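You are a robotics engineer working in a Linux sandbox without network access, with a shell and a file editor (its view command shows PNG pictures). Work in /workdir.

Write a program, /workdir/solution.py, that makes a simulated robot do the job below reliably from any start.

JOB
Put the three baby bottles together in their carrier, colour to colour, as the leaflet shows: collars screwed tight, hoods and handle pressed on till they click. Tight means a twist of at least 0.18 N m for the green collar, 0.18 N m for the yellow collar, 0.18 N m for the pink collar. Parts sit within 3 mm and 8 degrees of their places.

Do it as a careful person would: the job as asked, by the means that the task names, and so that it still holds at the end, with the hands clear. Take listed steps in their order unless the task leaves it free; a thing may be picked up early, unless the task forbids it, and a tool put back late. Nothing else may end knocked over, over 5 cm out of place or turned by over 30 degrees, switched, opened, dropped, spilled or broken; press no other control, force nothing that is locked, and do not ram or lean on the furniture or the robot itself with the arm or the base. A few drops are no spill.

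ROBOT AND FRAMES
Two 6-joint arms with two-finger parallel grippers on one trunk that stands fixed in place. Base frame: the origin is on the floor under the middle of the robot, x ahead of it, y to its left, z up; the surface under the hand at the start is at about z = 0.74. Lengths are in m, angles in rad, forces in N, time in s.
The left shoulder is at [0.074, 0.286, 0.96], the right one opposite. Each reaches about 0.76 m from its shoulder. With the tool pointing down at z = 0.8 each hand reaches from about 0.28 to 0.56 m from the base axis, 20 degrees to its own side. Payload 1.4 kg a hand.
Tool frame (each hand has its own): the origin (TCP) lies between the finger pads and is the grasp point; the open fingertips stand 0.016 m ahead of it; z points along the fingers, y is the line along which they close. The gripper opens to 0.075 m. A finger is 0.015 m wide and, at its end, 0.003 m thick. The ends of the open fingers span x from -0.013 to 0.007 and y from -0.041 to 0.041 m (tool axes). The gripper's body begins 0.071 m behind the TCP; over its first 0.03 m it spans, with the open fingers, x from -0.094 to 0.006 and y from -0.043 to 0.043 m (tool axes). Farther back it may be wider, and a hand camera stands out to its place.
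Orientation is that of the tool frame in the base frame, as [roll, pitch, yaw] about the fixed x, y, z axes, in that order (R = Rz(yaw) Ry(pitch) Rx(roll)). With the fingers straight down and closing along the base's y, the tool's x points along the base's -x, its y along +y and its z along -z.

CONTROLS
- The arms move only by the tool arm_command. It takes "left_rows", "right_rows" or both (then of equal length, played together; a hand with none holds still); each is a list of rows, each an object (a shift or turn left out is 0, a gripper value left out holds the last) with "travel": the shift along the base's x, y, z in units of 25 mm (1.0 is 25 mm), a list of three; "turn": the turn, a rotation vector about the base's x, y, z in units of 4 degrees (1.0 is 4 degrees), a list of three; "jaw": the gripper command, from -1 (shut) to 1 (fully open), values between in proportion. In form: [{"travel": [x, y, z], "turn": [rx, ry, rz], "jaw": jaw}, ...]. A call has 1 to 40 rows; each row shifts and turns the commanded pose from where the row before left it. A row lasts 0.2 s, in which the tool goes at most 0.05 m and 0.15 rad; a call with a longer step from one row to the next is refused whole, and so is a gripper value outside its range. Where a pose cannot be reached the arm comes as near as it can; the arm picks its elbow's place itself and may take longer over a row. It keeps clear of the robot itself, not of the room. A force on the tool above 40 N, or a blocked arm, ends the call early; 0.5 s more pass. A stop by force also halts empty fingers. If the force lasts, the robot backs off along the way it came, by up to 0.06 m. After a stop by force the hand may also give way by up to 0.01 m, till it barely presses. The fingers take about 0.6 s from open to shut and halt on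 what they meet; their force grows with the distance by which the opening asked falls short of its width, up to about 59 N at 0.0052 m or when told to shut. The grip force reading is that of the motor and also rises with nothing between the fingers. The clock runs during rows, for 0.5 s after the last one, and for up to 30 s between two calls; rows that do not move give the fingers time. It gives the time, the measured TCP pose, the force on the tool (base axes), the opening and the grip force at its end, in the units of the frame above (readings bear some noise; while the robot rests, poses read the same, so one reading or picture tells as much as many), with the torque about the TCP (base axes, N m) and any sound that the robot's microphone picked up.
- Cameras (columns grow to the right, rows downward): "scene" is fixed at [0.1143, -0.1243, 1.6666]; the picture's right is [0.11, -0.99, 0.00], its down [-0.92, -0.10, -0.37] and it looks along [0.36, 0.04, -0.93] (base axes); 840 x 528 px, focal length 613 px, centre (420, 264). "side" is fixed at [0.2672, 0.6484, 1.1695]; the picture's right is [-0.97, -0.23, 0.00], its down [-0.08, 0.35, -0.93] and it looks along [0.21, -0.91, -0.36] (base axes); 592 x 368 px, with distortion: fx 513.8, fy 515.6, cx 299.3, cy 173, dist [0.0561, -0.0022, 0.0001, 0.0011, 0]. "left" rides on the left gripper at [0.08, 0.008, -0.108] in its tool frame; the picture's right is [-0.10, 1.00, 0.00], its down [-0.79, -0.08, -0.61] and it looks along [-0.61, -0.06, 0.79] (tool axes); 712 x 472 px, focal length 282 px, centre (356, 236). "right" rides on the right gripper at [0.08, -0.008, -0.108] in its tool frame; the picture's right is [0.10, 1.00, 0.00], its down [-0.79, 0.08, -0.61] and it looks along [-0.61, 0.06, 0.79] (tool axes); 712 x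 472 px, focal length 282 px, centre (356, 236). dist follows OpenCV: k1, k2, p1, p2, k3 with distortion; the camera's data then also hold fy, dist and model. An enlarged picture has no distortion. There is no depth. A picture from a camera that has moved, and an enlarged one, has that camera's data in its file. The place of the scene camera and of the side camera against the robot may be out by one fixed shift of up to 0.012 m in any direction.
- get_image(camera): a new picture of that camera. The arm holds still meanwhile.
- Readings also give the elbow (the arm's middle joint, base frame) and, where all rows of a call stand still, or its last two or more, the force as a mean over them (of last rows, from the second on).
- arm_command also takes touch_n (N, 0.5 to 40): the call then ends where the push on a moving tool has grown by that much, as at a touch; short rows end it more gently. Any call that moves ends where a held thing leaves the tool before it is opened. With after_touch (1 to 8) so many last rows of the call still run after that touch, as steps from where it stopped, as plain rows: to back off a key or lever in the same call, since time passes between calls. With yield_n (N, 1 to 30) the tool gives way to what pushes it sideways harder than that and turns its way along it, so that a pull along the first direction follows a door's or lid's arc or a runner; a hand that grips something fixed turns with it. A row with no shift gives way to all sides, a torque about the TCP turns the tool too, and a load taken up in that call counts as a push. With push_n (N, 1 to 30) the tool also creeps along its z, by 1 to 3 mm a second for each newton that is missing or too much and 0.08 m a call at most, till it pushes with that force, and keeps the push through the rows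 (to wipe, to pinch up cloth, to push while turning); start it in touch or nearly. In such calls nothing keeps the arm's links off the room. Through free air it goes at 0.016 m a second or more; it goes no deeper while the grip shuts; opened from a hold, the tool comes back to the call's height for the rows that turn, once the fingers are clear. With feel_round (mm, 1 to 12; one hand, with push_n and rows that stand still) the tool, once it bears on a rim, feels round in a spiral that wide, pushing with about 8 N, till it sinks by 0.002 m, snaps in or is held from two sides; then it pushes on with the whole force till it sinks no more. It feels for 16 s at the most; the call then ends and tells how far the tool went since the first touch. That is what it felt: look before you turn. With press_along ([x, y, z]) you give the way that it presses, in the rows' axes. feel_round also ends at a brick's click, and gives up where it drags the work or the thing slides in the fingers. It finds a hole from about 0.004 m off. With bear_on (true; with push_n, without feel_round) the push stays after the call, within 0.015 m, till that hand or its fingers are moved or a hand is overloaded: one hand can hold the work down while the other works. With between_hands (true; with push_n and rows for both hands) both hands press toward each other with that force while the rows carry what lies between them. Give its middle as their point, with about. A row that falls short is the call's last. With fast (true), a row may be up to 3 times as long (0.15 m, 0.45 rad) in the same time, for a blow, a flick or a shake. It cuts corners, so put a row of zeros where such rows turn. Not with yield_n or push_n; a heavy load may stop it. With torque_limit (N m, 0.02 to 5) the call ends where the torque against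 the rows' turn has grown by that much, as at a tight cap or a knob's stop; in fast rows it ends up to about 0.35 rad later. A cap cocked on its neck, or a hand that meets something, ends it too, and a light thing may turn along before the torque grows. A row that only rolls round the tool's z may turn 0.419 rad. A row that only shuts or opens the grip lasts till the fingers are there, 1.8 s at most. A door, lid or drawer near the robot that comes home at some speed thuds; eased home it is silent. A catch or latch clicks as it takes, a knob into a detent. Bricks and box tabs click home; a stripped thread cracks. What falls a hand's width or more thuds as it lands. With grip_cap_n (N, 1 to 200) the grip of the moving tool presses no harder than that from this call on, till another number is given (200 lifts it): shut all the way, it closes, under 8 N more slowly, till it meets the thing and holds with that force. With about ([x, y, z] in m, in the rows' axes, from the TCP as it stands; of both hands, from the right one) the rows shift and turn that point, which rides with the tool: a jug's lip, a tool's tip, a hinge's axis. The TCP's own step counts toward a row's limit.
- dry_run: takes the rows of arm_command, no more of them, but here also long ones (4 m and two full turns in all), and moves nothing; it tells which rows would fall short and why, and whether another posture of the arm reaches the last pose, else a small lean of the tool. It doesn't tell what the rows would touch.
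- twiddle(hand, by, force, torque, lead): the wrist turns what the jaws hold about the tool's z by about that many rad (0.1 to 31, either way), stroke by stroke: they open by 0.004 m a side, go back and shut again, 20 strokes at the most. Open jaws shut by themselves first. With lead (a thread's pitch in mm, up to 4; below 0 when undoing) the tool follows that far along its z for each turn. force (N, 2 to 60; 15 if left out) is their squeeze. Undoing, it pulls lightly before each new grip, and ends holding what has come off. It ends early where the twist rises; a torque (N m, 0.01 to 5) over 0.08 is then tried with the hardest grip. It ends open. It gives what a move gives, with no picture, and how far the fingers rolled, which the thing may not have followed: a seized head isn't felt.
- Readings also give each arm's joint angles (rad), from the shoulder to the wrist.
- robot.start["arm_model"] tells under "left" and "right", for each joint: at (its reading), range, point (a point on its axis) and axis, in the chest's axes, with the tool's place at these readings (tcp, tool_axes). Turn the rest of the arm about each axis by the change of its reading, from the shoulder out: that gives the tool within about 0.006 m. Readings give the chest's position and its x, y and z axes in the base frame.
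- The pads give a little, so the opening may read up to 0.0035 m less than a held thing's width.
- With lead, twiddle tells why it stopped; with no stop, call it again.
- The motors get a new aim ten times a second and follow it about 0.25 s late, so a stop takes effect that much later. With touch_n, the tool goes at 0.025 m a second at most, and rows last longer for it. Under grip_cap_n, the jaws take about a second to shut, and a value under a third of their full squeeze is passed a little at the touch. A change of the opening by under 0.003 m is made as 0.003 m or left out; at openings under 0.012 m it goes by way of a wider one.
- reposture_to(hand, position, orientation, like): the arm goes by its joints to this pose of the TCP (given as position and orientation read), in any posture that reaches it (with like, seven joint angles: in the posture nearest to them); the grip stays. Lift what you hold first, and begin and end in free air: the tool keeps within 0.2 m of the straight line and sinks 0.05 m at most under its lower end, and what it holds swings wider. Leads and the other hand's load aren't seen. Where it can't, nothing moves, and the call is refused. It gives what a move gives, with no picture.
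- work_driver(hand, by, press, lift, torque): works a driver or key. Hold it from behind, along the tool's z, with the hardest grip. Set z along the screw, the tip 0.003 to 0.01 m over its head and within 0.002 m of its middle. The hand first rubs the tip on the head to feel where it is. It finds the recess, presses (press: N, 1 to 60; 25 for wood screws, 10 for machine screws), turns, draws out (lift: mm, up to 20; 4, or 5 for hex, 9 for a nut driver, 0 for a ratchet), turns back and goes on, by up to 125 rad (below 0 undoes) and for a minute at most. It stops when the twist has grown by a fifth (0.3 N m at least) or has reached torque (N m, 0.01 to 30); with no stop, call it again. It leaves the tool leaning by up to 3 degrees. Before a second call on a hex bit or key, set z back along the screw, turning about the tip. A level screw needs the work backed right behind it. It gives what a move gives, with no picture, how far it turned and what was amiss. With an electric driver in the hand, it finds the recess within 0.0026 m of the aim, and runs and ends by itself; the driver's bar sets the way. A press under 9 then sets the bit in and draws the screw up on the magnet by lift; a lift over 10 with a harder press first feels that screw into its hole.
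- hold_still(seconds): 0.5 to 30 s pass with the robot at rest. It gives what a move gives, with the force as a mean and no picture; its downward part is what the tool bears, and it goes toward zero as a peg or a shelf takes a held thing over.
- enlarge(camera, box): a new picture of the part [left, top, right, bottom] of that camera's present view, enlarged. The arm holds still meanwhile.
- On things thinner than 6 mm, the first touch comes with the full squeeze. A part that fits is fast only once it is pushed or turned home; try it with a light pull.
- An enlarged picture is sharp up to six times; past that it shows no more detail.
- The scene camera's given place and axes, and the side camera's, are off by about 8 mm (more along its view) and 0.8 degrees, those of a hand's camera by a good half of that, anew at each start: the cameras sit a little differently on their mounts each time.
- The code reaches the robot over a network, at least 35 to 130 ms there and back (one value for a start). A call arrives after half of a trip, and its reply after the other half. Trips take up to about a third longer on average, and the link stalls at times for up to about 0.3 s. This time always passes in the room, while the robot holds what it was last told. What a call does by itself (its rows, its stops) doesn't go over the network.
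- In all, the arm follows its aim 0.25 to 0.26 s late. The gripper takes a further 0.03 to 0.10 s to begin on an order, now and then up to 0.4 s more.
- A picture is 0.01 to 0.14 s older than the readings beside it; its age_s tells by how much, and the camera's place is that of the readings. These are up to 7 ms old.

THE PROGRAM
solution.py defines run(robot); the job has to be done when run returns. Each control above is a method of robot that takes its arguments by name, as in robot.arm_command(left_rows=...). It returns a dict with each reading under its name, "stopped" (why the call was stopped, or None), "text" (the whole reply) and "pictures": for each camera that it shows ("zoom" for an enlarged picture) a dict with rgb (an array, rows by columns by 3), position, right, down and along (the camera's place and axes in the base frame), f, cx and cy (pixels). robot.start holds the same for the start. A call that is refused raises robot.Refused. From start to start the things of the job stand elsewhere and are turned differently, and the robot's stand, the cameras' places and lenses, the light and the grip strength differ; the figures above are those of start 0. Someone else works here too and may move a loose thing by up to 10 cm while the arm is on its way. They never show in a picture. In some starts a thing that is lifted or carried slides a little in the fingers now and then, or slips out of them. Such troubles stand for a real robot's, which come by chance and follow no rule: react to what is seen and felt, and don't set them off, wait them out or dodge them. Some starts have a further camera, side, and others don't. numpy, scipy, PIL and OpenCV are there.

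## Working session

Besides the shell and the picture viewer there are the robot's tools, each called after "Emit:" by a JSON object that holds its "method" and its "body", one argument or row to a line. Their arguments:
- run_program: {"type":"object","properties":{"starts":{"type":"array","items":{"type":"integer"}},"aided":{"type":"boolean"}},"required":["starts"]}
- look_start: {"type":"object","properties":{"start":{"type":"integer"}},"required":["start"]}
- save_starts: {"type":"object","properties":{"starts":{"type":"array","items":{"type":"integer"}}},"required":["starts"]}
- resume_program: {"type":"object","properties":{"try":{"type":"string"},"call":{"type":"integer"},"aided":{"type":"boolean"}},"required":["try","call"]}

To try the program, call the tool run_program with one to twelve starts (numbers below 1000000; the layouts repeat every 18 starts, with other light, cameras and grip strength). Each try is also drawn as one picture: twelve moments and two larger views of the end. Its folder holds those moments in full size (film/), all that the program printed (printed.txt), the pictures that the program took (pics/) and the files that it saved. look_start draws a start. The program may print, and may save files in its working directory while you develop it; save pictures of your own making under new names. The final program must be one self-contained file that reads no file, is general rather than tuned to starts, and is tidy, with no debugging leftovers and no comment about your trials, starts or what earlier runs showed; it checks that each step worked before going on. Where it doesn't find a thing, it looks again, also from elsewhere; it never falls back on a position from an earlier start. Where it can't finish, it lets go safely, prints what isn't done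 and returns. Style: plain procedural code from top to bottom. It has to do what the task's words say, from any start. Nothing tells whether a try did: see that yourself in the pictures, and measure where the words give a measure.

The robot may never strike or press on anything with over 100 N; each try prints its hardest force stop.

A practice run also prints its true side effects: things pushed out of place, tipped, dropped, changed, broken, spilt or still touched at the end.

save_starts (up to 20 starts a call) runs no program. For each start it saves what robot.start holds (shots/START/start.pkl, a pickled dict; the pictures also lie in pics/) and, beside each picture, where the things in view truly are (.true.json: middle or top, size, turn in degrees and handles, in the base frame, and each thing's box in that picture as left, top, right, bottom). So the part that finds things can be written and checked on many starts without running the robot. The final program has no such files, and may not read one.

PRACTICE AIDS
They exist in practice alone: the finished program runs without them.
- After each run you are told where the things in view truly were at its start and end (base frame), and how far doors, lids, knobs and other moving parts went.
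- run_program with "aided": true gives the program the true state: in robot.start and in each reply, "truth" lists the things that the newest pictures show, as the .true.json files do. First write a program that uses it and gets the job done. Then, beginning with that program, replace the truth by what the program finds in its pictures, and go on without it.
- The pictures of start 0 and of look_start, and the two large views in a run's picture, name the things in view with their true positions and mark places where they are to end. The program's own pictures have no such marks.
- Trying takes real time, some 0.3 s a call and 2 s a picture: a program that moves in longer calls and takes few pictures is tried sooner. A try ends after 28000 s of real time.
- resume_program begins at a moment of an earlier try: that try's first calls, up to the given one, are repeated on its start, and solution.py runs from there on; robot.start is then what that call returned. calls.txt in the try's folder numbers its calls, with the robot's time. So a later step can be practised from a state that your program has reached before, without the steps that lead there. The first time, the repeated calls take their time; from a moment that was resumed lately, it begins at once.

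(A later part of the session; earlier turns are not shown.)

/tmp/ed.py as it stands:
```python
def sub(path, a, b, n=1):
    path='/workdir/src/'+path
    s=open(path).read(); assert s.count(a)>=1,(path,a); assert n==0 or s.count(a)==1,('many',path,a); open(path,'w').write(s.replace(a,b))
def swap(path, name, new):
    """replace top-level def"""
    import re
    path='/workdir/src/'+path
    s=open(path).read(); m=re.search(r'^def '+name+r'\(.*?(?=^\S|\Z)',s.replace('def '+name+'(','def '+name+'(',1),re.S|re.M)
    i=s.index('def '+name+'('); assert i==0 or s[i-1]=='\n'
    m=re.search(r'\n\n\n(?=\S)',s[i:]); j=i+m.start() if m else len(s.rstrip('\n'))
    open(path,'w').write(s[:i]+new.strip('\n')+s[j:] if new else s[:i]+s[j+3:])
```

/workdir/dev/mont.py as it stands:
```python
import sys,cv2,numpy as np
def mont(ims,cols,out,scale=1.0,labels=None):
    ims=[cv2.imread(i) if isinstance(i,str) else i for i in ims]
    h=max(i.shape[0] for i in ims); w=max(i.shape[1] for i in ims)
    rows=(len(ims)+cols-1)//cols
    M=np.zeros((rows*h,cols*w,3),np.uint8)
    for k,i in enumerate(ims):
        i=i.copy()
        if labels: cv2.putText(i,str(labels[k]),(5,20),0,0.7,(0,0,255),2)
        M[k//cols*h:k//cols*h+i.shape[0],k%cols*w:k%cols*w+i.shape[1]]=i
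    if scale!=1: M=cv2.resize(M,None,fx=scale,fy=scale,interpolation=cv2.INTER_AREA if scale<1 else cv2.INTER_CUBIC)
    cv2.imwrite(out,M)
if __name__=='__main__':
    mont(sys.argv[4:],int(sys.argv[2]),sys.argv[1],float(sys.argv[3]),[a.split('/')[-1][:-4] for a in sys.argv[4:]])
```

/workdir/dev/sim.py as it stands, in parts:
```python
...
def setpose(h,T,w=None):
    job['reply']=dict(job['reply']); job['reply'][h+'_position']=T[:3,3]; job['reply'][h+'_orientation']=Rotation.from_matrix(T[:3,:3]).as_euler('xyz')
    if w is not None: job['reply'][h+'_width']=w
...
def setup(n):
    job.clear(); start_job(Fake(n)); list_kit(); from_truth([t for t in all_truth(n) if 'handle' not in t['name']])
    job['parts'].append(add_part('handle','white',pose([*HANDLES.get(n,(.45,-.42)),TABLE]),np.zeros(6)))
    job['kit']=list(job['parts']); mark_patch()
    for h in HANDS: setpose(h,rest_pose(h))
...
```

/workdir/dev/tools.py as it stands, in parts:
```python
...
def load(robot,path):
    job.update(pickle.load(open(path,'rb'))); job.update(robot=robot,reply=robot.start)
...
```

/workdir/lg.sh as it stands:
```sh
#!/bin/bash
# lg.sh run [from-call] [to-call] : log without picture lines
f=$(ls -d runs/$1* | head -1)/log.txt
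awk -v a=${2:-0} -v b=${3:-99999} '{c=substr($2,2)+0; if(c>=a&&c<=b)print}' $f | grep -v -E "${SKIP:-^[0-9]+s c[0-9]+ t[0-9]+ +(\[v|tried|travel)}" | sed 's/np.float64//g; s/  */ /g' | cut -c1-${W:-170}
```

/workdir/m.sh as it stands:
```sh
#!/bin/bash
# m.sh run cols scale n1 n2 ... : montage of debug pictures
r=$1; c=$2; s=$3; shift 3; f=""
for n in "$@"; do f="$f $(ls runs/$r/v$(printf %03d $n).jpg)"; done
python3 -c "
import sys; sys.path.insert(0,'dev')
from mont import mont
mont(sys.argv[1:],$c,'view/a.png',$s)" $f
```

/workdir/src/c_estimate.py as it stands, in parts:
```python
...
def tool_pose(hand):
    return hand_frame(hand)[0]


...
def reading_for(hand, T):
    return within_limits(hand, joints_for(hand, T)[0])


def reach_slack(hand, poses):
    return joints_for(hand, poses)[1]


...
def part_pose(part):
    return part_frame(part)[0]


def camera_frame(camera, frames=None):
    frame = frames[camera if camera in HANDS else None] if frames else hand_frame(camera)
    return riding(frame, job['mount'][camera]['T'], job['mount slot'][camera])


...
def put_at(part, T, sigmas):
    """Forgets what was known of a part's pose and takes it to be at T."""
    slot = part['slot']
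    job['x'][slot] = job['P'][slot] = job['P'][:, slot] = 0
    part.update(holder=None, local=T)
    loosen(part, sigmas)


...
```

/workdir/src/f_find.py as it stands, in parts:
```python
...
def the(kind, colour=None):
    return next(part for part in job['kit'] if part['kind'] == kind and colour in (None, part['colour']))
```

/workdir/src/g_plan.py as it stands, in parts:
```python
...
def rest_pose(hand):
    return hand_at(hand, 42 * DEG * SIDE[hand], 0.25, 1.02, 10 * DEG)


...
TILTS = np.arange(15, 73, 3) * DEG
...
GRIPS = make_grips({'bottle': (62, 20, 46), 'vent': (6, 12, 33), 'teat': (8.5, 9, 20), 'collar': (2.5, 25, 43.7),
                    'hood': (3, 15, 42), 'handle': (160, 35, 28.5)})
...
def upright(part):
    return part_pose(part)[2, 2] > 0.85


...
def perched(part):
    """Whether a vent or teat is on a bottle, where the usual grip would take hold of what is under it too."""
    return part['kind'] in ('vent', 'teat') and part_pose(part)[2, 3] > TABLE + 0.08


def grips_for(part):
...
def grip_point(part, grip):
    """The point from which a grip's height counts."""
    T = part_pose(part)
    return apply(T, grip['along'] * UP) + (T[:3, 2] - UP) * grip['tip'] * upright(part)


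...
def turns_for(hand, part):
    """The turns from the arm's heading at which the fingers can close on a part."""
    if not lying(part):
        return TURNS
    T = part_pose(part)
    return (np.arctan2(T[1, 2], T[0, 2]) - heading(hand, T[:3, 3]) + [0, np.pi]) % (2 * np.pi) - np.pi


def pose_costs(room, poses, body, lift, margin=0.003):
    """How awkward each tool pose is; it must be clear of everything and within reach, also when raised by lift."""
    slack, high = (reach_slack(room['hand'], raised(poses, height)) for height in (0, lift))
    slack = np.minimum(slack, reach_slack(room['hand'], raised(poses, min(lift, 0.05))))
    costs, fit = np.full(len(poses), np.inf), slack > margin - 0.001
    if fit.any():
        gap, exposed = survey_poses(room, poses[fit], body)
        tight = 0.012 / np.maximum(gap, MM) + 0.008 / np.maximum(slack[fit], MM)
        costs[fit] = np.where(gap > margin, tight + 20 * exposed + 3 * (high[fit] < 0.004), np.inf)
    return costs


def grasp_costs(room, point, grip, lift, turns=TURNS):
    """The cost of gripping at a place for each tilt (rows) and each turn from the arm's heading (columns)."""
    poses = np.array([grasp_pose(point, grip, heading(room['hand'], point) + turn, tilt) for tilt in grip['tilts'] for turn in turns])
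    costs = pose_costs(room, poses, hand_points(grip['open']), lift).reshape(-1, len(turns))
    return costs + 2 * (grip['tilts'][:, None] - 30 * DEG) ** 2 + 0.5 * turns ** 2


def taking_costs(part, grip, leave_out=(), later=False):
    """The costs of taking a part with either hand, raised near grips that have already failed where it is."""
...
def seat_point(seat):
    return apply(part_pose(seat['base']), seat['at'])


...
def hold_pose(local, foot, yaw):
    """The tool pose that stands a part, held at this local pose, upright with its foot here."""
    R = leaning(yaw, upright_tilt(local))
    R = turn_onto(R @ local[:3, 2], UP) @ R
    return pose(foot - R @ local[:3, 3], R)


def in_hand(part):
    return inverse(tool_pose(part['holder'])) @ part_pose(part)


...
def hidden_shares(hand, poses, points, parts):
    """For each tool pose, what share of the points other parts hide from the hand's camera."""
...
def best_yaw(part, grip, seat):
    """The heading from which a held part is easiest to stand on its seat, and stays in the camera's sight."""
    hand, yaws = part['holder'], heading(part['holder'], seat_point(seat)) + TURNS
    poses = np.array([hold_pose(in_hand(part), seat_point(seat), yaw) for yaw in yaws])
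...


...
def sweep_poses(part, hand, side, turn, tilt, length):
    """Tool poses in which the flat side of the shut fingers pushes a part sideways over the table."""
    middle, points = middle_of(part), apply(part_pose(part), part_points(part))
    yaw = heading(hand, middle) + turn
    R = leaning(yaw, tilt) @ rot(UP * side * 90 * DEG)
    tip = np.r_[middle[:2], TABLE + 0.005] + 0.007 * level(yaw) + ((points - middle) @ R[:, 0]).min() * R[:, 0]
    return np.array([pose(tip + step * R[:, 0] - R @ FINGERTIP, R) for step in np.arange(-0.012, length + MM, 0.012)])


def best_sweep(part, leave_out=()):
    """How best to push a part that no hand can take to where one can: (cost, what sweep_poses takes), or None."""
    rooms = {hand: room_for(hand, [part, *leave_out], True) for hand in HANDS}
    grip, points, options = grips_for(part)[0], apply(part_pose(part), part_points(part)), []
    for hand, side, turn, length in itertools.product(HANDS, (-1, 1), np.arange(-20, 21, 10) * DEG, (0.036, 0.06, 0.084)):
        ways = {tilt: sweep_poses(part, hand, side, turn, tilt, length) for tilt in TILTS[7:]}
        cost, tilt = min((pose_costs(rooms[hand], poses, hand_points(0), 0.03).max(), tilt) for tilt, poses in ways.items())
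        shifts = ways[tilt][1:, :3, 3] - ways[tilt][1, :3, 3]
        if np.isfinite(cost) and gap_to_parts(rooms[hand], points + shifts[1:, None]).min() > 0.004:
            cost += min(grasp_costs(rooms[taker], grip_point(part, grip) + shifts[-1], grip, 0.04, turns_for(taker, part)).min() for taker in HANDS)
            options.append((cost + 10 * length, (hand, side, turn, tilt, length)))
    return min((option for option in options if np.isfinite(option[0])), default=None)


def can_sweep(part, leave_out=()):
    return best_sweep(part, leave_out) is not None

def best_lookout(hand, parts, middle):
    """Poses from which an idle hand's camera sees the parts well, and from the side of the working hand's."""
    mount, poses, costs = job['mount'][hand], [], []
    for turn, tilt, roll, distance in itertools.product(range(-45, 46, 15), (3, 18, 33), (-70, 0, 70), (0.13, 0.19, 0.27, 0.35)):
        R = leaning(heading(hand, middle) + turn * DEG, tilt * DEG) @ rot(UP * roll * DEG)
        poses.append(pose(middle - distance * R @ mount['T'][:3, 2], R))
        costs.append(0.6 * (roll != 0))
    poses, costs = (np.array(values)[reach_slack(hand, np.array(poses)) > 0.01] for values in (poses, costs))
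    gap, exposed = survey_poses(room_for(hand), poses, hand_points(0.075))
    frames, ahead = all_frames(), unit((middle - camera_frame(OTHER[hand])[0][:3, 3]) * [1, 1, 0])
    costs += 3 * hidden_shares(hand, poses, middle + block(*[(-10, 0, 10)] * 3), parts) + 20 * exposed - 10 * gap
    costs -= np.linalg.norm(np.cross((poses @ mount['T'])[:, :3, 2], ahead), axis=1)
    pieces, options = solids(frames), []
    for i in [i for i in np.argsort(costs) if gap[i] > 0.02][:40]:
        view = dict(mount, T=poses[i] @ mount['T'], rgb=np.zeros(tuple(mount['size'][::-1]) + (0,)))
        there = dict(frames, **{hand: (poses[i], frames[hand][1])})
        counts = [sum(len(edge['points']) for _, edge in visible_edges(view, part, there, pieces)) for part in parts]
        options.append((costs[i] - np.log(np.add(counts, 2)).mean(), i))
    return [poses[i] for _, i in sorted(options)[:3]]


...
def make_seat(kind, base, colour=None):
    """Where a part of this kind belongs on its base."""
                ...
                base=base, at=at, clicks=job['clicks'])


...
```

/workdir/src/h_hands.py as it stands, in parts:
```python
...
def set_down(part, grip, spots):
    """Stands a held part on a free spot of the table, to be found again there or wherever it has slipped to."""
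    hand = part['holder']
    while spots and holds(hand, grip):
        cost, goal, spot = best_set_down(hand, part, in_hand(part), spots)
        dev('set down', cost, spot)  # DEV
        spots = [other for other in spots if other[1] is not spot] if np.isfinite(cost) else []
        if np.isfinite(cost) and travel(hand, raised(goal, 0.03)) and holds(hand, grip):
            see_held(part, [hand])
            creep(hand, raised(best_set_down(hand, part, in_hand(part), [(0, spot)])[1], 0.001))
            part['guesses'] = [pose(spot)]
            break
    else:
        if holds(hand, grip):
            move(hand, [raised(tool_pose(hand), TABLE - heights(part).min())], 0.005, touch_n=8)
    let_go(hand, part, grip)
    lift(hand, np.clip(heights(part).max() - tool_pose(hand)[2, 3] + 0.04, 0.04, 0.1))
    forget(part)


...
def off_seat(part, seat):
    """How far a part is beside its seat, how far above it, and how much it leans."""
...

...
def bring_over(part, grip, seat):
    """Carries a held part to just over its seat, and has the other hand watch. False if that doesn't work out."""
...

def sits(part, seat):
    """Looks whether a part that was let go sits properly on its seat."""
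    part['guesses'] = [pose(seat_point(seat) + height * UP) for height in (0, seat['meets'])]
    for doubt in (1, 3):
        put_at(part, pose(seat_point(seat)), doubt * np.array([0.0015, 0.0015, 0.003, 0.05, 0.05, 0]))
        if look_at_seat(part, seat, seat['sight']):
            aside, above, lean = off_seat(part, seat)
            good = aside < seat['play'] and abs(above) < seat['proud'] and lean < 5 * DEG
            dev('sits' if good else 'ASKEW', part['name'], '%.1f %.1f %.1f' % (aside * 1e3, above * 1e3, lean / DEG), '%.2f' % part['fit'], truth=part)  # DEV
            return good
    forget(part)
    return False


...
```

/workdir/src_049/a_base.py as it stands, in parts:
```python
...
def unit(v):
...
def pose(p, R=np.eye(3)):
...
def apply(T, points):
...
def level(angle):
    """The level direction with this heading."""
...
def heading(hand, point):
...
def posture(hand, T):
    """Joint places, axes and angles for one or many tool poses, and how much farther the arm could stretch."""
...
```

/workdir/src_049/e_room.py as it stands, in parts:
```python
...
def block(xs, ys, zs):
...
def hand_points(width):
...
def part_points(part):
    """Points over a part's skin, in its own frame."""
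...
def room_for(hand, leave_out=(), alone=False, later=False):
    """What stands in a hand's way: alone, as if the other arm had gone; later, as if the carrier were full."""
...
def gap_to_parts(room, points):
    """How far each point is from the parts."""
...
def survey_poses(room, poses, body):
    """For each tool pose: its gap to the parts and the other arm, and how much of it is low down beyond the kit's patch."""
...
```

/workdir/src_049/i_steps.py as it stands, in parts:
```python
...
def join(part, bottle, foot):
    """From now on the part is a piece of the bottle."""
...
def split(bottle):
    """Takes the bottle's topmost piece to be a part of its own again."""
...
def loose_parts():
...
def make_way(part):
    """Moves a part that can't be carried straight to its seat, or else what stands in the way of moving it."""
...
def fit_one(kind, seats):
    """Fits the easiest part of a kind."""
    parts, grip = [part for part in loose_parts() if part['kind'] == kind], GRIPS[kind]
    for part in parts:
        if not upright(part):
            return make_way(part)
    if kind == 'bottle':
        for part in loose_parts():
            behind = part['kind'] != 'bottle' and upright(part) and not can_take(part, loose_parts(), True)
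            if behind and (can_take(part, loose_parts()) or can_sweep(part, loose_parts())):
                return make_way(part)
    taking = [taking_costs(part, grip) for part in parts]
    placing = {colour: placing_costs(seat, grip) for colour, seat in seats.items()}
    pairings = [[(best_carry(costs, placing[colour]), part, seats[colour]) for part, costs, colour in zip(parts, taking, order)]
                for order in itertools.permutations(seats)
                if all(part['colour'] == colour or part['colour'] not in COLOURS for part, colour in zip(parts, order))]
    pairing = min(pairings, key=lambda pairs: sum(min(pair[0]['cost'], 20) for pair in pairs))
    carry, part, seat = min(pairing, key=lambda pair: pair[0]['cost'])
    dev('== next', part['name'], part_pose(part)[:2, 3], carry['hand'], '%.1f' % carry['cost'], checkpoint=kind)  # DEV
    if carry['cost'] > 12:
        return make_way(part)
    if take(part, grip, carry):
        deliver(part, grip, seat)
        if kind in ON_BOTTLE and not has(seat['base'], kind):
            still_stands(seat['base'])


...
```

```bash
cd /workdir; sed -i 's/(0.13, 0.19, 0.27, 0.35)/(0.13, 0.19, 0.27)/' src/g_plan.py; cat > dev/t_look.py <<'E'
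from sim import *
import os,re
def ck(f): d=pickle.load(open(f,'rb')); job.clear(); job.update(d); job['reply']=d['last']
if __name__=='__main__':
 for run in sorted(glob.glob('/workdir/runs/049*')):
  for c in re.findall(r'<over c(\d+)>',open(run+'/log.txt').read()):
    ck(f'{run}/c{c}.pkl'); p=[p for p in job['parts'] if p['holder']][0]; h=p['holder']; o=OTHER[h]
    if p['kind'] not in sys.argv[1].split(','): continue
    if p['kind'] in('handle','bottle'): seat=make_seat(p['kind'],the('carrier'),p['colour'])
    else: seat=make_seat(p['kind'],min([b for b in job['parts'] if b['kind']=='bottle'],key=lambda b:np.linalg.norm((part_pose(b)-part_pose(p))[:2,3])))
    mid=seat_point(seat)+seat['meets']*UP; pts=mid+block(*[(-10,0,10)]*3); parts=[p,seat['base']]
    old=tool_pose(o); oldyaw=np.arctan2(*tool_pose(h)[1::-1,2]); setpose(o,rest_pose(o))
    y=best_yaw(p,GRIPS[p['kind']],seat); T=hold_pose(in_hand(p),seat_point(seat)+(seat['clears']+.018)*UP,y); setpose(h,reading_for(h,T))
    t=time.time(); L=best_lookout(o,parts,mid); t=time.time()-t
    ah=unit((mid-camera_frame(h)[0][:3,3])*[1,1,0])
    def d(T): return f"hid {hidden_shares(o,T[None],pts,parts)[0]:.2f} asd {np.linalg.norm(np.cross((T@job['mount'][o]['T'])[:3,2],ah)):.2f} q{np.degrees(posture(o,T)['angles'][3:]).round().astype(int)} d{np.linalg.norm(T[:3,3]-mid):.2f}"
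    print(run[-2:],c,p['kind'][:2],h[0],f"yaw {(oldyaw-heading(h,mid))/DEG:.0f}->{(y-heading(h,mid))/DEG:.0f}",'old',d(old),'| new',d(L[0]) if L else None,'%.1fs'%t)
E
cd dev; python3 t_look.py handle;  python3 t_look.py teat | head -14; python3 t_look.py bottle | head -14
```

```text
53 1030 ha l yaw 0->0 old hid 0.22 asd 0.96 q[ 78  17 -65] d0.28 | new hid 0.00 asd 0.91 q[ 28  16 -96] d0.19 0.4s
57 943 ha r yaw -10->0 old hid 0.56 asd 0.98 q[55 -7 23] d0.27 | new hid 0.00 asd 0.92 q[ 34 -15  95] d0.19 0.4s
58 973 ha r yaw -0->0 old hid 0.44 asd 0.97 q[45 -1  2] d0.27 | new hid 0.00 asd 0.92 q[ 67 -17  68] d0.27 0.5s
60 993 ha r yaw -11->10 old hid 0.56 asd 0.94 q[17 -1  1] d0.27 | new hid 0.00 asd 0.95 q[42 -4 76] d0.19 0.3s
60 1117 ha r yaw -11->10 old hid 0.67 asd 0.95 q[16 -1  2] d0.27 | new hid 0.00 asd 0.95 q[42 -4 76] d0.19 0.3s
60 1171 ha r yaw -10->10 old hid 0.56 asd 0.95 q[16 -1  2] d0.27 | new hid 0.00 asd 0.95 q[42 -4 76] d0.19 0.3s
62 978 ha l yaw 0->0 old hid 0.33 asd 0.95 q[46  1 -2] d0.27 | new hid 0.00 asd 0.95 q[ 73  17 -66] d0.27 0.4s
63 1066 ha r yaw -11->0 old hid 0.33 asd 0.92 q[50  0  1] d0.27 | new hid 0.00 asd 0.99 q[70  2 65] d0.27 0.4s
64 947 ha l yaw 0->0 old hid 0.44 asd 0.94 q[50  1 -2] d0.27 | new hid 0.00 asd 0.90 q[ 32  15 -95] d0.19 0.4s
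64 1007 ha l yaw 0->0 old hid 0.44 asd 0.94 q[50  1 -2] d0.28 | new hid 0.00 asd 0.90 q[ 32  15 -95] d0.19 0.4s
64 1045 ha l yaw 20->0 old hid 0.89 asd 0.99 q[ 54   8 -24] d0.27 | new hid 0.00 asd 0.90 q[ 32  15 -95] d0.19 0.4s
64 1217 ha l yaw 10->0 old hid 0.89 asd 0.99 q[ 52   8 -24] d0.27 | new hid 0.00 asd 0.90 q[ 32  15 -95] d0.19 0.4s
53 326 te l yaw -11->-10 old hid 0.00 asd 1.00 q[ 32  14 -22] d0.19 | new hid 0.00 asd 1.00 q[ 33  14 -22] d0.19 0.3s
53 372 te r yaw 10->10 old hid 0.00 asd 1.00 q[ 39 -12  20] d0.19 | new hid 0.00 asd 1.00 q[ 39 -13  21] d0.19 0.2s
53 400 te l yaw 9->10 old hid 0.00 asd 0.98 q[ 60  30 -64] d0.19 | new hid 0.00 asd 1.00 q[ 42  24 -44] d0.19 0.2s
54 320 te r yaw -9->-10 old hid 0.00 asd 1.00 q[ 50 -23  40] d0.19 | new hid 0.00 asd 1.00 q[ 51 -23  40] d0.19 0.2s
54 396 te r yaw 1->0 old hid 0.00 asd 1.00 q[ 31 -14  22] d0.19 | new hid 0.00 asd 1.00 q[ 31 -14  23] d0.19 0.3s
54 708 te r yaw -10->-10 old hid 0.00 asd 1.00 q[ 44 -23  41] d0.19 | new hid 0.00 asd 1.00 q[ 45 -24  42] d0.19 0.2s
54 749 te r yaw -12->-10 old hid 0.00 asd 1.00 q[ 44 -24  40] d0.19 | new hid 0.00 asd 1.00 q[ 45 -24  42] d0.19 0.2s
55 301 te r yaw 0->0 old hid 0.00 asd 1.00 q[ 34 -13  21] d0.19 | new hid 0.00 asd 1.00 q[ 35 -13  21] d0.19 0.2s
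55 334 te r yaw 13->10 old hid 0.00 asd 1.00 q[ 39 -12  19] d0.19 | new hid 0.00 asd 1.00 q[ 39 -13  21] d0.19 0.2s
55 374 te l yaw -11->-10 old hid 0.00 asd 1.00 q[ 33  13 -22] d0.19 | new hid 0.00 asd 0.99 q[28  1 -2] d0.19 0.3s
57 237 te l yaw -2->0 old hid 0.00 asd 1.00 q[ 57  23 -38] d0.19 | new hid 0.00 asd 1.00 q[ 59  22 -39] d0.19 0.2s
57 275 te l yaw 9->10 old hid 0.00 asd 1.00 q[ 48  23 -40] d0.19 | new hid 0.00 asd 1.00 q[ 49  23 -41] d0.19 0.1s
57 322 te l yaw 9->10 old hid 0.00 asd 0.99 q[ 64  30 -61] d0.19 | new hid 0.00 asd 1.00 q[ 45  24 -42] d0.19 0.2s
58 242 te r yaw -0->0 old hid 0.00 asd 0.98 q[28  0  0] d0.19 | new hid 0.00 asd 0.98 q[27 -1  2] d0.19 0.3s
53 46 bo l yaw 9->0 old hid 0.00 asd 0.99 q[ 48   8 -26] d0.27 | new hid 0.00 asd 0.99 q[ 47   9 -28] d0.27 0.3s
53 111 bo l yaw 0->0 old hid 0.00 asd 1.00 q[ 49   8 -25] d0.27 | new hid 0.00 asd 1.00 q[ 50   8 -25] d0.27 0.3s
53 145 bo r yaw -20->-20 old hid 0.00 asd 0.93 q[52 -7 24] d0.27 | new hid 0.00 asd 0.93 q[51 -8 25] d0.27 0.3s
53 545 bo r yaw 20->20 old hid 0.00 asd 1.00 q[52 -1  1] d0.27 | new hid 0.00 asd 1.00 q[52 -1  2] d0.27 0.5s
53 710 bo l yaw -11->-10 old hid 0.00 asd 1.00 q[ 50   8 -25] d0.27 | new hid 0.00 asd 1.00 q[ 50   8 -25] d0.27 0.6s
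53 845 bo r yaw -20->-20 old hid 0.00 asd 0.93 q[51 -7 25] d0.27 | new hid 0.00 asd 0.93 q[51 -8 25] d0.27 0.4s
54 35 bo r yaw 1->0 old hid 0.00 asd 0.96 q[49  0  1] d0.27 | new hid 0.00 asd 0.96 q[47 -1  2] d0.27 0.3s
54 64 bo l yaw -30->-30 old hid 0.00 asd 0.89 q[  9  14 -23] d0.19 | new hid 0.00 asd 0.89 q[  8  15 -24] d0.19 0.4s
54 118 bo l yaw 40->40 old hid 0.00 asd 0.98 q[ 61  17 -73] d0.27 | new hid 0.00 asd 0.98 q[ 61  17 -73] d0.27 0.1s
55 35 bo r yaw -1->0 old hid 0.00 asd 0.96 q[49 -1  2] d0.27 | new hid 0.00 asd 1.00 q[52 -8 25] d0.27 0.3s
55 93 bo l yaw -20->-30 old hid 0.00 asd 0.99 q[47  1 -1] d0.27 | new hid 0.00 asd 0.99 q[46  1 -2] d0.27 0.5s
55 133 bo r yaw 10->10 old hid 0.00 asd 0.98 q[16  0  1] d0.19 | new hid 0.00 asd 0.98 q[15 -1  1] d0.19 0.3s
57 44 bo l yaw 0->0 old hid 0.00 asd 1.00 q[ 38  22 -39] d0.19 | new hid 0.00 asd 1.00 q[ 38  22 -39] d0.19 0.2s
57 72 bo r yaw 10->10 old hid 0.00 asd 1.00 q[ 13 -13  21] d0.19 | new hid 0.00 asd 1.00 q[ 12 -14  22] d0.19 0.4s
```

```bash
cd /workdir; cat > dev/t_sweep.py <<'E'
from t_look import *
ck('/workdir/runs/049_start56/c32.pkl')
v=max([p for p in job['parts'] if p['kind']=='vent'],key=lambda p:part_pose(p)[0,3]); print(part_pose(v)[:3,3]*1e3)
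for p in job['parts']: print(p['name'],(part_pose(p)[:2,3]*1e3).round(),end='; ')
print(); others=[p for p in loose_parts() if p is not v]
for h in HANDS:
    room=room_for(h,[v]+others,True); print(h,job['x'][job['arm slot'][h]].round(3))
    for side in (-1,1):
        for turn in (-20,0,20):
            o=''
            for tilt in (48,54,57,60,63,66):
                P=sweep_poses(v,h,side,turn*DEG,tilt*DEG,.084); g,e=survey_poses(room,P,hand_points(0)); s=reach_slack(h,P)
                o+=f" t{tilt} s{s[0]*1e3:.0f}/{s[-1]*1e3:.0f} g{g.min()*1e3:.0f} |"
            end=grip_point(v,GRIPS['vent'])+(P[-1]-P[1])[:3,3]
            print(h,side,turn,o,end[:2].round(3),[[round(grasp_costs(room_for(t,[v]+others,True),end,g,.04).min(),1) for t in HANDS] for g in grips_for(v)])
E
cd dev; python3 t_sweep.py
```

```text
[721.88   1.56 740.  ]
amber teat [500. 220.]; pink collar [ 453. -184.]; green collar [ 391. -254.]; blue vent [722.   2.]; amber teat [437. -58.]; white handle [ 592. -158.]; yellow bottle [386. 200.]; yellow collar [375.  48.]; pink bottle [697.  77.]; yellow hood [ 512. -257.]; pink hood [ 327. -324.]; green bottle [620. 186.]; green hood [ 681. -163.]; blue vent [446.  70.]; blue vent [ 348. -129.]; amber teat [528. 151.]; white carrier [587.  -9.]; 
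left [-0.    0.01  0.    0.03  0.    0.03  0.    0.   -0.    0.01  0.03  0.    0.   -0.   -0.   -0.    0.    0.    0.01 -0.    0.   -0.   -0.01  0.  ]
left -1 -20  t48 s-46/-5 g8 | t54 s-32/13 g6 | t57 s-26/19 g4 | t60 s-22/23 g-1 | t63 s-18/27 g-6 | t66 s-14/30 g-4 | [ 0.66 -0.06] [[np.float64(inf), np.float64(1.7)], [np.float64(3.9), np.float64(1.5)]]
left -1 0  t48 s-5/3 g1 | t54 s12/17 g-3 | t57 s18/23 g-3 | t60 s23/28 g-5 | t63 s27/32 g-9 | t66 s30/35 g-4 | [ 0.69 -0.07] [[np.float64(inf), np.float64(2.3)], [np.float64(inf), np.float64(1.8)]]
left -1 20  t48 s21/-16 g9 | t54 s35/-5 g1 | t57 s38/4 g-2 | t60 s40/9 g-1 | t63 s42/13 g-6 | t66 s44/16 g-5 | [ 0.72 -0.08] [[np.float64(inf), np.float64(inf)], [np.float64(inf), np.float64(inf)]]
left 1 -20  t48 s21/-15 g-1 | t54 s35/-5 g-9 | t57 s40/4 g-7 | t60 s45/9 g-7 | t63 s49/13 g-10 | t66 s52/16 g-7 | [0.78 0.06] [[np.float64(inf), np.float64(inf)], [np.float64(inf), np.float64(inf)]]
left 1 0  t48 s-5/3 g-1 | t54 s12/18 g-5 | t57 s18/24 g-5 | t60 s23/28 g-5 | t63 s27/32 g-10 | t66 s30/35 g-7 | [0.76 0.08] [[np.float64(inf), np.float64(inf)], [np.float64(inf), np.float64(inf)]]
left 1 20  t48 s-47/-5 g9 | t54 s-33/12 g1 | t57 s-28/18 g-4 | t60 s-23/23 g-3 | t63 s-19/27 g-6 | t66 s-16/30 g-5 | [0.73 0.09] [[np.float64(inf), np.float64(inf)], [np.float64(5.5), np.float64(inf)]]
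right [-0.    0.   -0.   -0.03 -0.01 -0.03  0.    0.   -0.    0.01  0.03  0.   -0.    0.    0.    0.   -0.   -0.   -0.01  0.    0.    0.   -0.01  0.  ]
right -1 -20  t48 s-65/-21 g11 | t54 s-51/-7 g1 | t57 s-45/-4 g-0 | t60 s-40/4 g-1 | t63 s-36/8 g-6 | t66 s-33/11 g-4 | [ 0.73 -0.08] [[np.float64(inf), np.float64(inf)], [np.float64(inf), np.float64(inf)]]
right -1 0  t48 s-21/-17 g1 | t54 s-7/-4 g-1 | t57 s-4/4 g-1 | t60 s4/9 g-6 | t63 s9/13 g-10 | t66 s12/16 g-9 | [ 0.76 -0.07] [[np.float64(inf), np.float64(inf)], [np.float64(inf), np.float64(inf)]]
right -1 20  t48 s1/-35 g3 | t54 s15/-22 g2 | t57 s21/-16 g-4 | t60 s26/-11 g-9 | t63 s30/-7 g-10 | t66 s33/-4 g-10 | [ 0.78 -0.06] [[np.float64(inf), np.float64(inf)], [np.float64(inf), np.float64(inf)]]
right 1 -20  t48 s1/-35 g11 | t54 s15/-21 g1 | t57 s21/-15 g-3 | t60 s26/-10 g-3 | t63 s30/-6 g-6 | t66 s33/-4 g-4 | [0.71 0.09] [[np.float64(4.2), np.float64(inf)], [np.float64(3.3), np.float64(inf)]]
right 1 0  t48 s-22/-16 g6 | t54 s-8/-4 g3 | t57 s-4/4 g2 | t60 s4/9 g-1 | t63 s8/13 g-6 | t66 s11/16 g-4 | [0.69 0.08] [[np.float64(1.3), np.float64(inf)], [np.float64(1.1), np.float64(inf)]]
right 1 20  t48 s-66/-21 g4 | t54 s-52/-7 g4 | t57 s-47/-4 g3 | t60 s-42/4 g-1 | t63 s-37/8 g-6 | t66 s-34/11 g-4 | [0.66 0.06] [[np.float64(1.3), np.float64(inf)], [np.float64(1.2), np.float64(inf)]]
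```

```bash
cd /workdir; cat > /tmp/e5.py <<'E'
import sys; sys.path.insert(0,'/tmp')
from ed import *
sub('g_plan.py',"np.r_[middle[:2], TABLE + 0.005] + 0.007 * level(yaw)","np.r_[middle[:2], TABLE + 0.008] + 0.0055 * level(yaw)")
swap('g_plan.py','best_sweep','''
def best_sweep(part, leave_out=()):
    """How best to push a part that no hand can take to where one can: (cost, what sweep_poses takes), or None."""
    rooms = {hand: room_for(hand, [part, *leave_out], True) for hand in HANDS}
    points, options = apply(part_pose(part), part_points(part)), []
    for hand, side, turn, length in itertools.product(HANDS, (-1, 1), np.arange(-20, 21, 5) * DEG, (0.036, 0.06, 0.084)):
        ways = {tilt: sweep_poses(part, hand, side, turn, tilt, length) for tilt in TILTS[7:17]}
        cost, tilt = min((pose_costs(rooms[hand], poses, hand_points(0), 0.03, 0).max(), tilt) for tilt, poses in ways.items())
        shifts = ways[tilt][1:, :3, 3] - ways[tilt][1, :3, 3]
        if np.isfinite(cost) and gap_to_parts(rooms[hand], points + shifts[1:, None]).min() > 0.004:
            cost += min(grasp_costs(rooms[taker], grip_point(part, grip) + shifts[-1], grip, 0.04, turns_for(taker, part)).min()
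                        for taker in HANDS for grip in grips_for(part))
            options.append((cost + 10 * length, (hand, side, turn, tilt, length)))
    job['options'] = options  # DEV
    return min((option for option in options if np.isfinite(option[0])), default=None)
''')
E
python3 /tmp/e5.py; cat > dev/t_sweep2.py <<'E'
from t_look import *
for dx,dy in [(0,0),(5,0),(10,0),(15,0),(5,8),(5,-8)]:
    ck('/workdir/runs/049_start56/c32.pkl')
    v=max([p for p in job['parts'] if p['kind']=='vent'],key=lambda p:part_pose(p)[0,3]); put_at(v,pose([dx*MM,dy*MM,0])@part_pose(v),np.zeros(6))
    t=time.time(); b=best_sweep(v,loose_parts()); O=sorted(o for o in job['options'] if np.isfinite(o[0]))
    print(dx,dy,len(O),[(round(float(c),1),h[0],s,round(a/DEG),round(t_/DEG),l) for c,(h,s,a,t_,l) in O[:4]],'%.1fs'%(time.time()-t))
E
cd dev; python3 t_sweep2.py
```

```text
0 0 17 [(6.1, 'r', 1, -10, 57, 0.06), (7.5, 'r', 1, -5, 57, 0.06), (7.9, 'l', -1, -5, 57, 0.06), (8.1, 'r', 1, -5, 60, 0.084)] 5.7s
5 0 11 [(6.3, 'l', -1, 10, 57, 0.084), (8.5, 'l', -1, 5, 51, 0.084), (8.8, 'r', 1, -5, 60, 0.06), (9.3, 'r', 1, -5, 60, 0.084)] 5.6s
10 0 4 [(6.4, 'l', -1, 5, 57, 0.084), (7.0, 'l', -1, 10, 57, 0.084), (9.6, 'l', -1, 0, 54, 0.084), (11.3, 'r', 1, -5, 60, 0.06)] 4.9s
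15 0 3 [(8.2, 'l', -1, 5, 57, 0.084), (9.3, 'l', -1, 0, 60, 0.084), (12.7, 'l', -1, -5, 60, 0.084)] 4.7s
5 8 9 [(9.6, 'l', -1, 10, 54, 0.084), (10.9, 'l', -1, -10, 60, 0.084), (11.7, 'r', 1, -5, 60, 0.036), (12.1, 'r', 1, -10, 60, 0.036)] 5.2s
5 -8 14 [(6.7, 'r', 1, -5, 57, 0.06), (6.7, 'l', -1, 5, 54, 0.084), (7.5, 'r', 1, -5, 57, 0.084), (8.1, 'l', -1, 10, 54, 0.084)] 5.4s
```

```bash
cd /workdir; SKIP='tried|home|pre ' W=220 ./lg.sh 049_start63 262 300; grep -i -E "force|hardest|side" runs/049_start63/printed.txt | head; sed -n 272,277p runs/049_start63/calls.txt | cut -c1-400
```

```text
655s c263 t392 creep left [-0.49, 0.77, 1.2, 0.54, -0.1, 0.17] miss [0.9, 0.6, -4.9, 5.2, -0.6, -1.5] trail [-1.9, 12.4, 8.0, -8.0, -6.3, 2.8]
657s c265 t392 [v78 left bo0.92/87 ve0.98/170 ho0.83/30 bo0.95/337 ve1.00/129 bo0.87/230 ca0.86/58]
657s c265 t392 [v79 right ve0.96/126 bo0.77/151 bo0.83/228]
657s c265 t392 off [0.2 0. 4.3] 0.1 True 0.97 0.85
662s c268 t393 [v80 left bo0.94/81 ve0.93/142 ho0.73/22 bo0.99/258 ve0.99/132 bo0.82/176 ca0.98/149]
662s c268 t393 [v81 right te0.97/66 ve1.00/74 bo0.86/177 bo0.87/172]
662s c268 t393 sits blue vent 0.4 0.9 0.3 0.95 TRUE [0.556, 0.034] z0.848 y-101.0 t0
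663s c269 t396 == next blue vent [0.694 0.013] left inf <vent c269>
665s c269 t396 SHIFT blue vent [0.694 0.013 0.74 ] [0.003 0. 1. ] cost=23.12 hand=left tilt=0.84 turn=-0.35 0.0138 <shift c269>
665s c269 t396 travel right [ 0.246 -0.467 1.02 ] (2, (0.5095866729754437)) 14
668s c270 t401 travel left [0.687 0.02 0.798] (21, (0.5834612602280137)) 9
671s c272 t403 [v82 left bo0.00/61 ho0.40/57 ho0.41/58 bo0.00/110 ve0.46/103 bo0.02/81 ca0.08/271]
673s c273 t403 [v83 left ve0.63/205]
673s c273 t403 refit blue vent 0.98 [v84 left ve0.98/207]
675s c274 t406 REPLY stopped in row 3 (left hand): the force on the tool passed its limit at 40 N (the readings are from after the stop); the commanded pose is now the measured one None ['left hand out of reach, approach
675s c274 t406 BALK blue vent left 0.98 stopped in row 3 (left hand): the force on the tool passed its limit at 40 N (the readings are from after the stop); the commanded pose is now the measured one
676s c275 t407 == next blue vent [0.698 0.01 ] left inf <vent c275>
677s c275 t407 SHIFT blue vent [0.698 0.01 0.738] [ 0.01 -0.002 1. ] cost=inf None <shift c275>
682s c275 t407 SHIFT amber teat [0.571 0.121 0.74 ] [-0. 0.001 1. ] cost=10.45 hand=left tilt=0.63 turn=0.35 0.0065 <shift c275>
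683s c275 t407 travel left [0.564 0.12 0.818] (61, (1.531078191619198)) 18
688s c276 t417 BALK amber teat left 0.0000 None
689s c276 t417 == next blue vent [0.698 0.01 ] left inf <vent c276>
690s c276 t417 SHIFT blue vent [0.698 0.01 0.738] [ 0.01 -0.002 1. ] cost=inf None <shift c276>
694s c276 t417 SHIFT amber teat [0.571 0.121 0.74 ] [-0. 0.001 1. ] cost=12.68 hand=left tilt=0.37 turn=1.22 0.0065 <shift c276>
694s c276 t417 travel left [0.57 0.119 0.819] (61, (0.6334899199111101)) 15
701s c278 t426 [v85 left te0.15/91]
704s c280 t428 [v86 left bo1.00/73 ca0.98/66 te0.97/197]
707s c282 t432 creep left [-0.4, 1.21, 0.77, 0.98, 0.35, -1.23] miss [0.4, 18.5, -12.0, 0.5, 5.2, -0.7] trail [-3.0, -4.9, 8.0, -7.7, 1.9, -5.2]
710s c283 t436 creep left [-0.4, 1.21, 0.77, 0.98, 0.35, -1.23] miss [0.2, 5.5, 11.7, -4.9, 5.3, -4.9] trail [-3.0, 8.4, -5.7, -1.5, -3.2, -0.7]
712s c284 t439 creep left [-0.4, 1.21, 0.77, 0.98, 0.35, -1.23] miss [0.6, 8.0, 4.1, -3.4, 2.0, -3.5] trail [-3.0, 5.8, 2.6, -3.7, -5.2, 3.1]
715s c285 t443 creep left [-0.4, 1.21, 0.77, 0.98, 0.35, -1.23] miss [-0.4, 5.3, -3.7, 5.7, 1.5, 0.4] trail [-2.7, 7.4, 8.0, -8.0, -6.1, 2.1]
715s c285 t443 at amber teat left tilt 21 turn 70 miss [ 1.2 -0.6 1.8] 0.97
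720s c288 t447 [v87 left bo0.98/66 te0.98/161]
720s c288 t447 held [ 6.7 -0.3 20.7] [-0.282 0.509] 0.0206 0.98
720s c288 t447 set down 7.49 [ 0.38 -0.1 0.74]
721s c288 t447 travel left [ 0.379 -0.099 0.792] (70, (1.4973392556914022)) 32
733s c290 t455 [v88 left ho0.91/68 co0.99/247 ho1.00/78 te0.98/160]
738s c291 t459 creep left [-0.93, 0.92, 1.35, 0.43, -0.1, 0.34] miss [-0.5, 1.0, 1.3, 8.3, -9.5, 1.6] trail [-2.7, 12.1, 6.5, -8.0, 7.0, 3.8]
740s c293 t461 FORGET amber teat [ 0.376 -0.099 0.74 ]
740s c293 t461 travel left [0.246 0.467 1.02 ] (11, (0.7771218569814198)) 20
748s c298 t466 MOVED blue vent [0.698 0.01 0.738] [0.694 0.013 0.74 ] [v89 scene ]
748s c298 t466 searched scene [] [v90 scene ]
748s c298 t466 travel right [ 0.346 -0.176 0.857] (1, (0.43539283086202224)) 15
752s c300 t471 [v91 right ]
c274 BALK blue vent left 0.98 stopped in row 3 (left hand): the force on the tool passed its limit at 40 N (the readings are from after the stop); the commanded pose is now the measured one
272 403.6 s get_image
273 404.3 s enlarge
274 406.2 s arm_command
275 407.2 s arm_command
276 416.7 s arm_command
277 425.8 s arm_command
```

```bash
cd /workdir; grep "c274 .*REPLY" runs/049_start63/log.txt; grep -E " c27[0-6] .*(REPLY|travel)" runs/049_start63/log.txt | cut -c1-600; ./m.sh 049_start63 2 1 82 84 85 86
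```

```text
675s c274 t406 REPLY stopped in row 3 (left hand): the force on the tool passed its limit at 40 N (the readings are from after the stop); the commanded pose is now the measured one None ['left hand out of reach, approached as far as the arm can: row 2 (row 2: the arm is stretched; short by 0.004 m and 0.0 rad)']
668s c270 t401 travel left [0.687 0.02  0.798] (21, np.float64(0.5834612602280137)) 9
675s c274 t406 REPLY stopped in row 3 (left hand): the force on the tool passed its limit at 40 N (the readings are from after the stop); the commanded pose is now the measured one None ['left hand out of reach, approached as far as the arm can: row 2 (row 2: the arm is stretched; short by 0.004 m and 0.0 rad)']
683s c275 t407 travel left [0.564 0.12  0.818] (61, np.float64(1.531078191619198)) 18
694s c276 t417 travel left [0.57  0.119 0.819] (61, np.float64(0.6334899199111101)) 15
```

View /workdir/view/a.png

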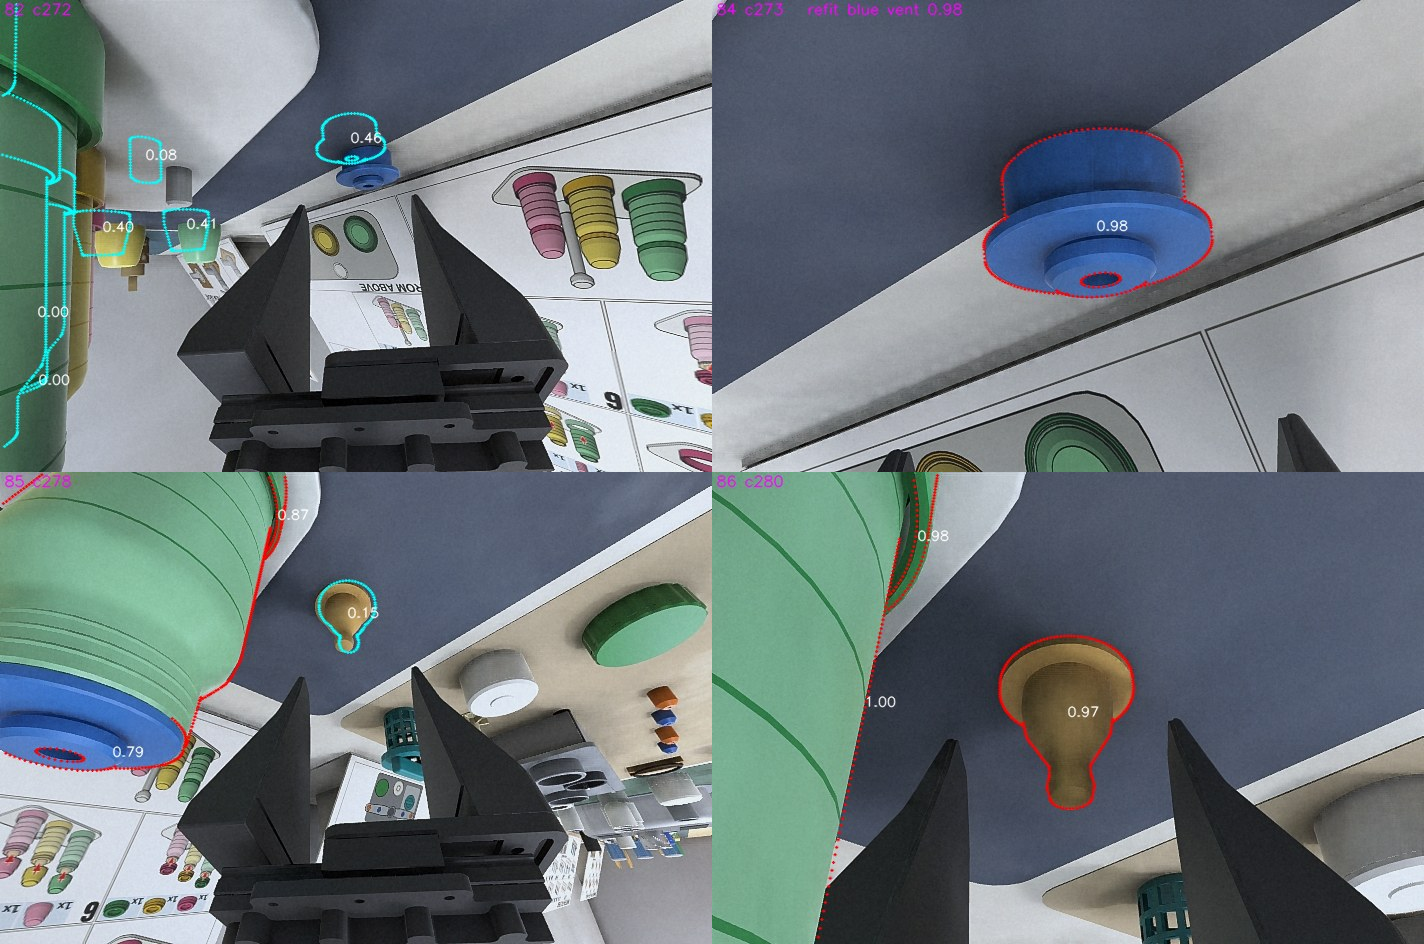

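```bash
cd /workdir; cat > /tmp/e6.py <<'E'
import sys; sys.path.insert(0,'/tmp')
from ed import *
sub('g_plan.py',"slack > margin - 0.001","slack > 0.005")
sub('i_steps.py',"""    for part in parts:
        if not upright(part):
            return make_way(part)
""","""    for part in parts:
        for seat in seats.values():
            if perched(part) and all(np.less(np.abs(off_seat(part, seat)), (0.003, 0.004, 4 * DEG))):
                return join(part, seat['base'], seat['at'])
        if perched(part) or not upright(part):
            return make_way(part)
""")
sub('i_steps.py',"""    hand = part['holder']
    if bring_over(part, grip, seat):
""","""    hand, part['guesses'] = part['holder'], [pose(seat_point(seat) + height * UP) for height in (0, seat['meets'])]
    if bring_over(part, grip, seat):
""")
sub('h_hands.py',"""    part['guesses'] = [pose(seat_point(seat) + height * UP) for height in (0, seat['meets'])]
    for doubt""","""    part['guesses'] = places_on(seat)
    for doubt""")
sub('i_steps.py',"[pose(seat_point(seat) + height * UP) for height in (0, seat['meets'])]","places_on(seat)")
sub('h_hands.py',"""def sits(part, seat):""","""def places_on(seat):
    return [pose(seat_point(seat) + height * UP) for height in (0, seat['meets'])]


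def sits(part, seat):""")
E
python3 /tmp/e6.py; cd dev; export OMP_NUM_THREADS=1; (python3 sim.py 0 1 2 3 4 5 6 7 & python3 sim.py 8 9 10 11 12 13 14 15 16 17; wait) | cut -c1-700; python3 t_sweep2.py
```

```text
L8 SHIFT(pink hood [ 0.62 -0.04] r48 tip28 c13.9 ->[0.38 0.08] lean0) 9s
L0 SHIFT(white handle [ 0.58 -0.24] r33 tip160 c2.5 ->[ 0.3  -0.06] lean0) 12s
L1  5s
L9 SHIFT(amber teat [0.57 0.12] r45 tip8 c10.4 ->[0.4  0.02] lean0) SHIFT(blue vent [0.69 0.01] l51 tip14 c19.4 ->[ 0.38 -0.04] lean0) 12s
L10 ho:r45/4.2 5s
L11  6s
L12 te:l15/4.4 5s
L13  5s
L14 ve:l48/4.3 6s
L15 ho:r45/4.0 6s
L16  6s
L17  5s
L2 SWEEP(blue vent None) SHIFT(pink bottle [0.69 0.08] l51 tip62 c4.2 ->[0.46 0.  ] lean0) SWEEP(blue vent (np.float64(9.638899214975964), ('right', 1, np.float64(-0.3490658503988659), np.float64(0.9948376736367679), 0.06))) [0.71 0.07 0.74]    SHIFT(blue vent [0.71 0.07] l51 tip14 c17.0 ->[0.44 0.02] lean0) tw60 tw80 ho:r30/5.2 ho:r48/9.4 50s
L3 ve:l42/4.6 co:r48/5.0 tw80 SHIFT(green hood [ 0.74 -0.08] r57 tip28 c15.5 ->[0.46 0.  ] lean0) ha:r63/5.9 7s
L4  6s
L5 ho:l45/5.3 ho:r33/5.6 6s
L6 ve:r42/9.2 6s
L7  7s
0 0 10 [(7.5, 'r', 1, -5, 57, 0.06), (8.1, 'r', 1, -5, 60, 0.084), (8.4, 'r', 1, -10, 60, 0.06), (8.5, 'l', -1, 15, 54, 0.084)] 5.7s
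5 0 4 [(6.3, 'l', -1, 10, 57, 0.084), (8.5, 'l', -1, 5, 51, 0.084), (8.8, 'r', 1, -5, 60, 0.06), (12.7, 'r', 1, -10, 60, 0.06)] 5.1s
10 0 2 [(6.4, 'l', -1, 5, 57, 0.084), (9.6, 'l', -1, 0, 54, 0.084)] 5.1s
15 0 2 [(8.2, 'l', -1, 5, 57, 0.084), (9.3, 'l', -1, 0, 60, 0.084)] 4.5s
5 8 4 [(9.6, 'l', -1, 10, 54, 0.084), (11.7, 'r', 1, -5, 60, 0.036), (12.1, 'r', 1, -10, 60, 0.036), (18.0, 'l', -1, 5, 51, 0.084)] 4.9s
5 -8 9 [(6.7, 'l', -1, 5, 54, 0.084), (8.4, 'r', 1, -5, 60, 0.084), (8.9, 'r', 1, -5, 60, 0.06), (10.0, 'r', 1, -10, 60, 0.06)] 5.3s
```

```bash
cd /workdir; cat > dev/t_costs.py <<'E'
from sim import *
for n in range(18):
    setup(n); o=''
    for p in loose_parts():
        if p['kind']=='bottle': continue
        c=[[min(c.min() for c in taking_costs(p,g,loose_parts(),later).values()) for g in grips_for(p)] for later in (False,True)]
        if c[1][0]>2.5: o+=f" | {p['name']} {part_pose(p)[:2,3].round(2)} now {np.round(c[0],1)} later {np.round(c[1],1)}"
    print(n,o,flush=True)
E
cd dev; python3 t_costs.py
```

```text
0  | blue vent [ 0.27 -0.06] now [2.7 2.5] later [2.7 2.5]
1  | blue vent [0.32 0.15] now [2.6 2.4] later [2.6 2.4]
2  | blue vent [0.72 0.01] now [inf inf] later [inf inf] | pink hood [ 0.32 -0.32] now [3.3 2.6] later [3.3 2.6]
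3  | blue vent [ 0.38 -0.24] now [2.8 2.5] later [2.8 2.5] | green hood [ 0.74 -0.08] now [inf 2.8] later [inf 2.8] | yellow collar [0.35 0.23] now [2.5 2.3] later [2.5 2.3]
4  | blue vent [ 0.24 -0.32] now [2.6 2.4] later [2.6 2.4]
5  | pink collar [0.22 0.3 ] now [3.2 2.9] later [3.2 2.9]
6  | blue vent [ 0.31 -0.36] now [3.5 3.3] later [3.5 3.3]
7 
8  | pink hood [ 0.62 -0.04] now [1.5 0.9] later [inf 2.2]
9  | blue vent [0.69 0.01] now [inf 5.1] later [inf inf] | amber teat [0.57 0.12] now [1.5 1. ] later [2.7 2.4]
10  | yellow hood [ 0.7  -0.13] now [2.3 1.6] later [2.9 2.1]
11  | green hood [0.64 0.06] now [1.9 0.9] later [2.7 2.2]
12  | amber teat [0.31 0.32] now [3.6 2.8] later [3.6 2.8]
13 
14  | blue vent [0.22 0.06] now [3.  2.7] later [3.  2.7] | pink collar [0.58 0.13] now [1.5 1.3] later [2.7 2.5]
15  | green hood [ 0.73 -0.34] now [2.8 1.8] later [2.8 1.8]
16 
17  | blue vent [ 0.32 -0.14] now [2.6 2.5] later [2.6 2.5]
```

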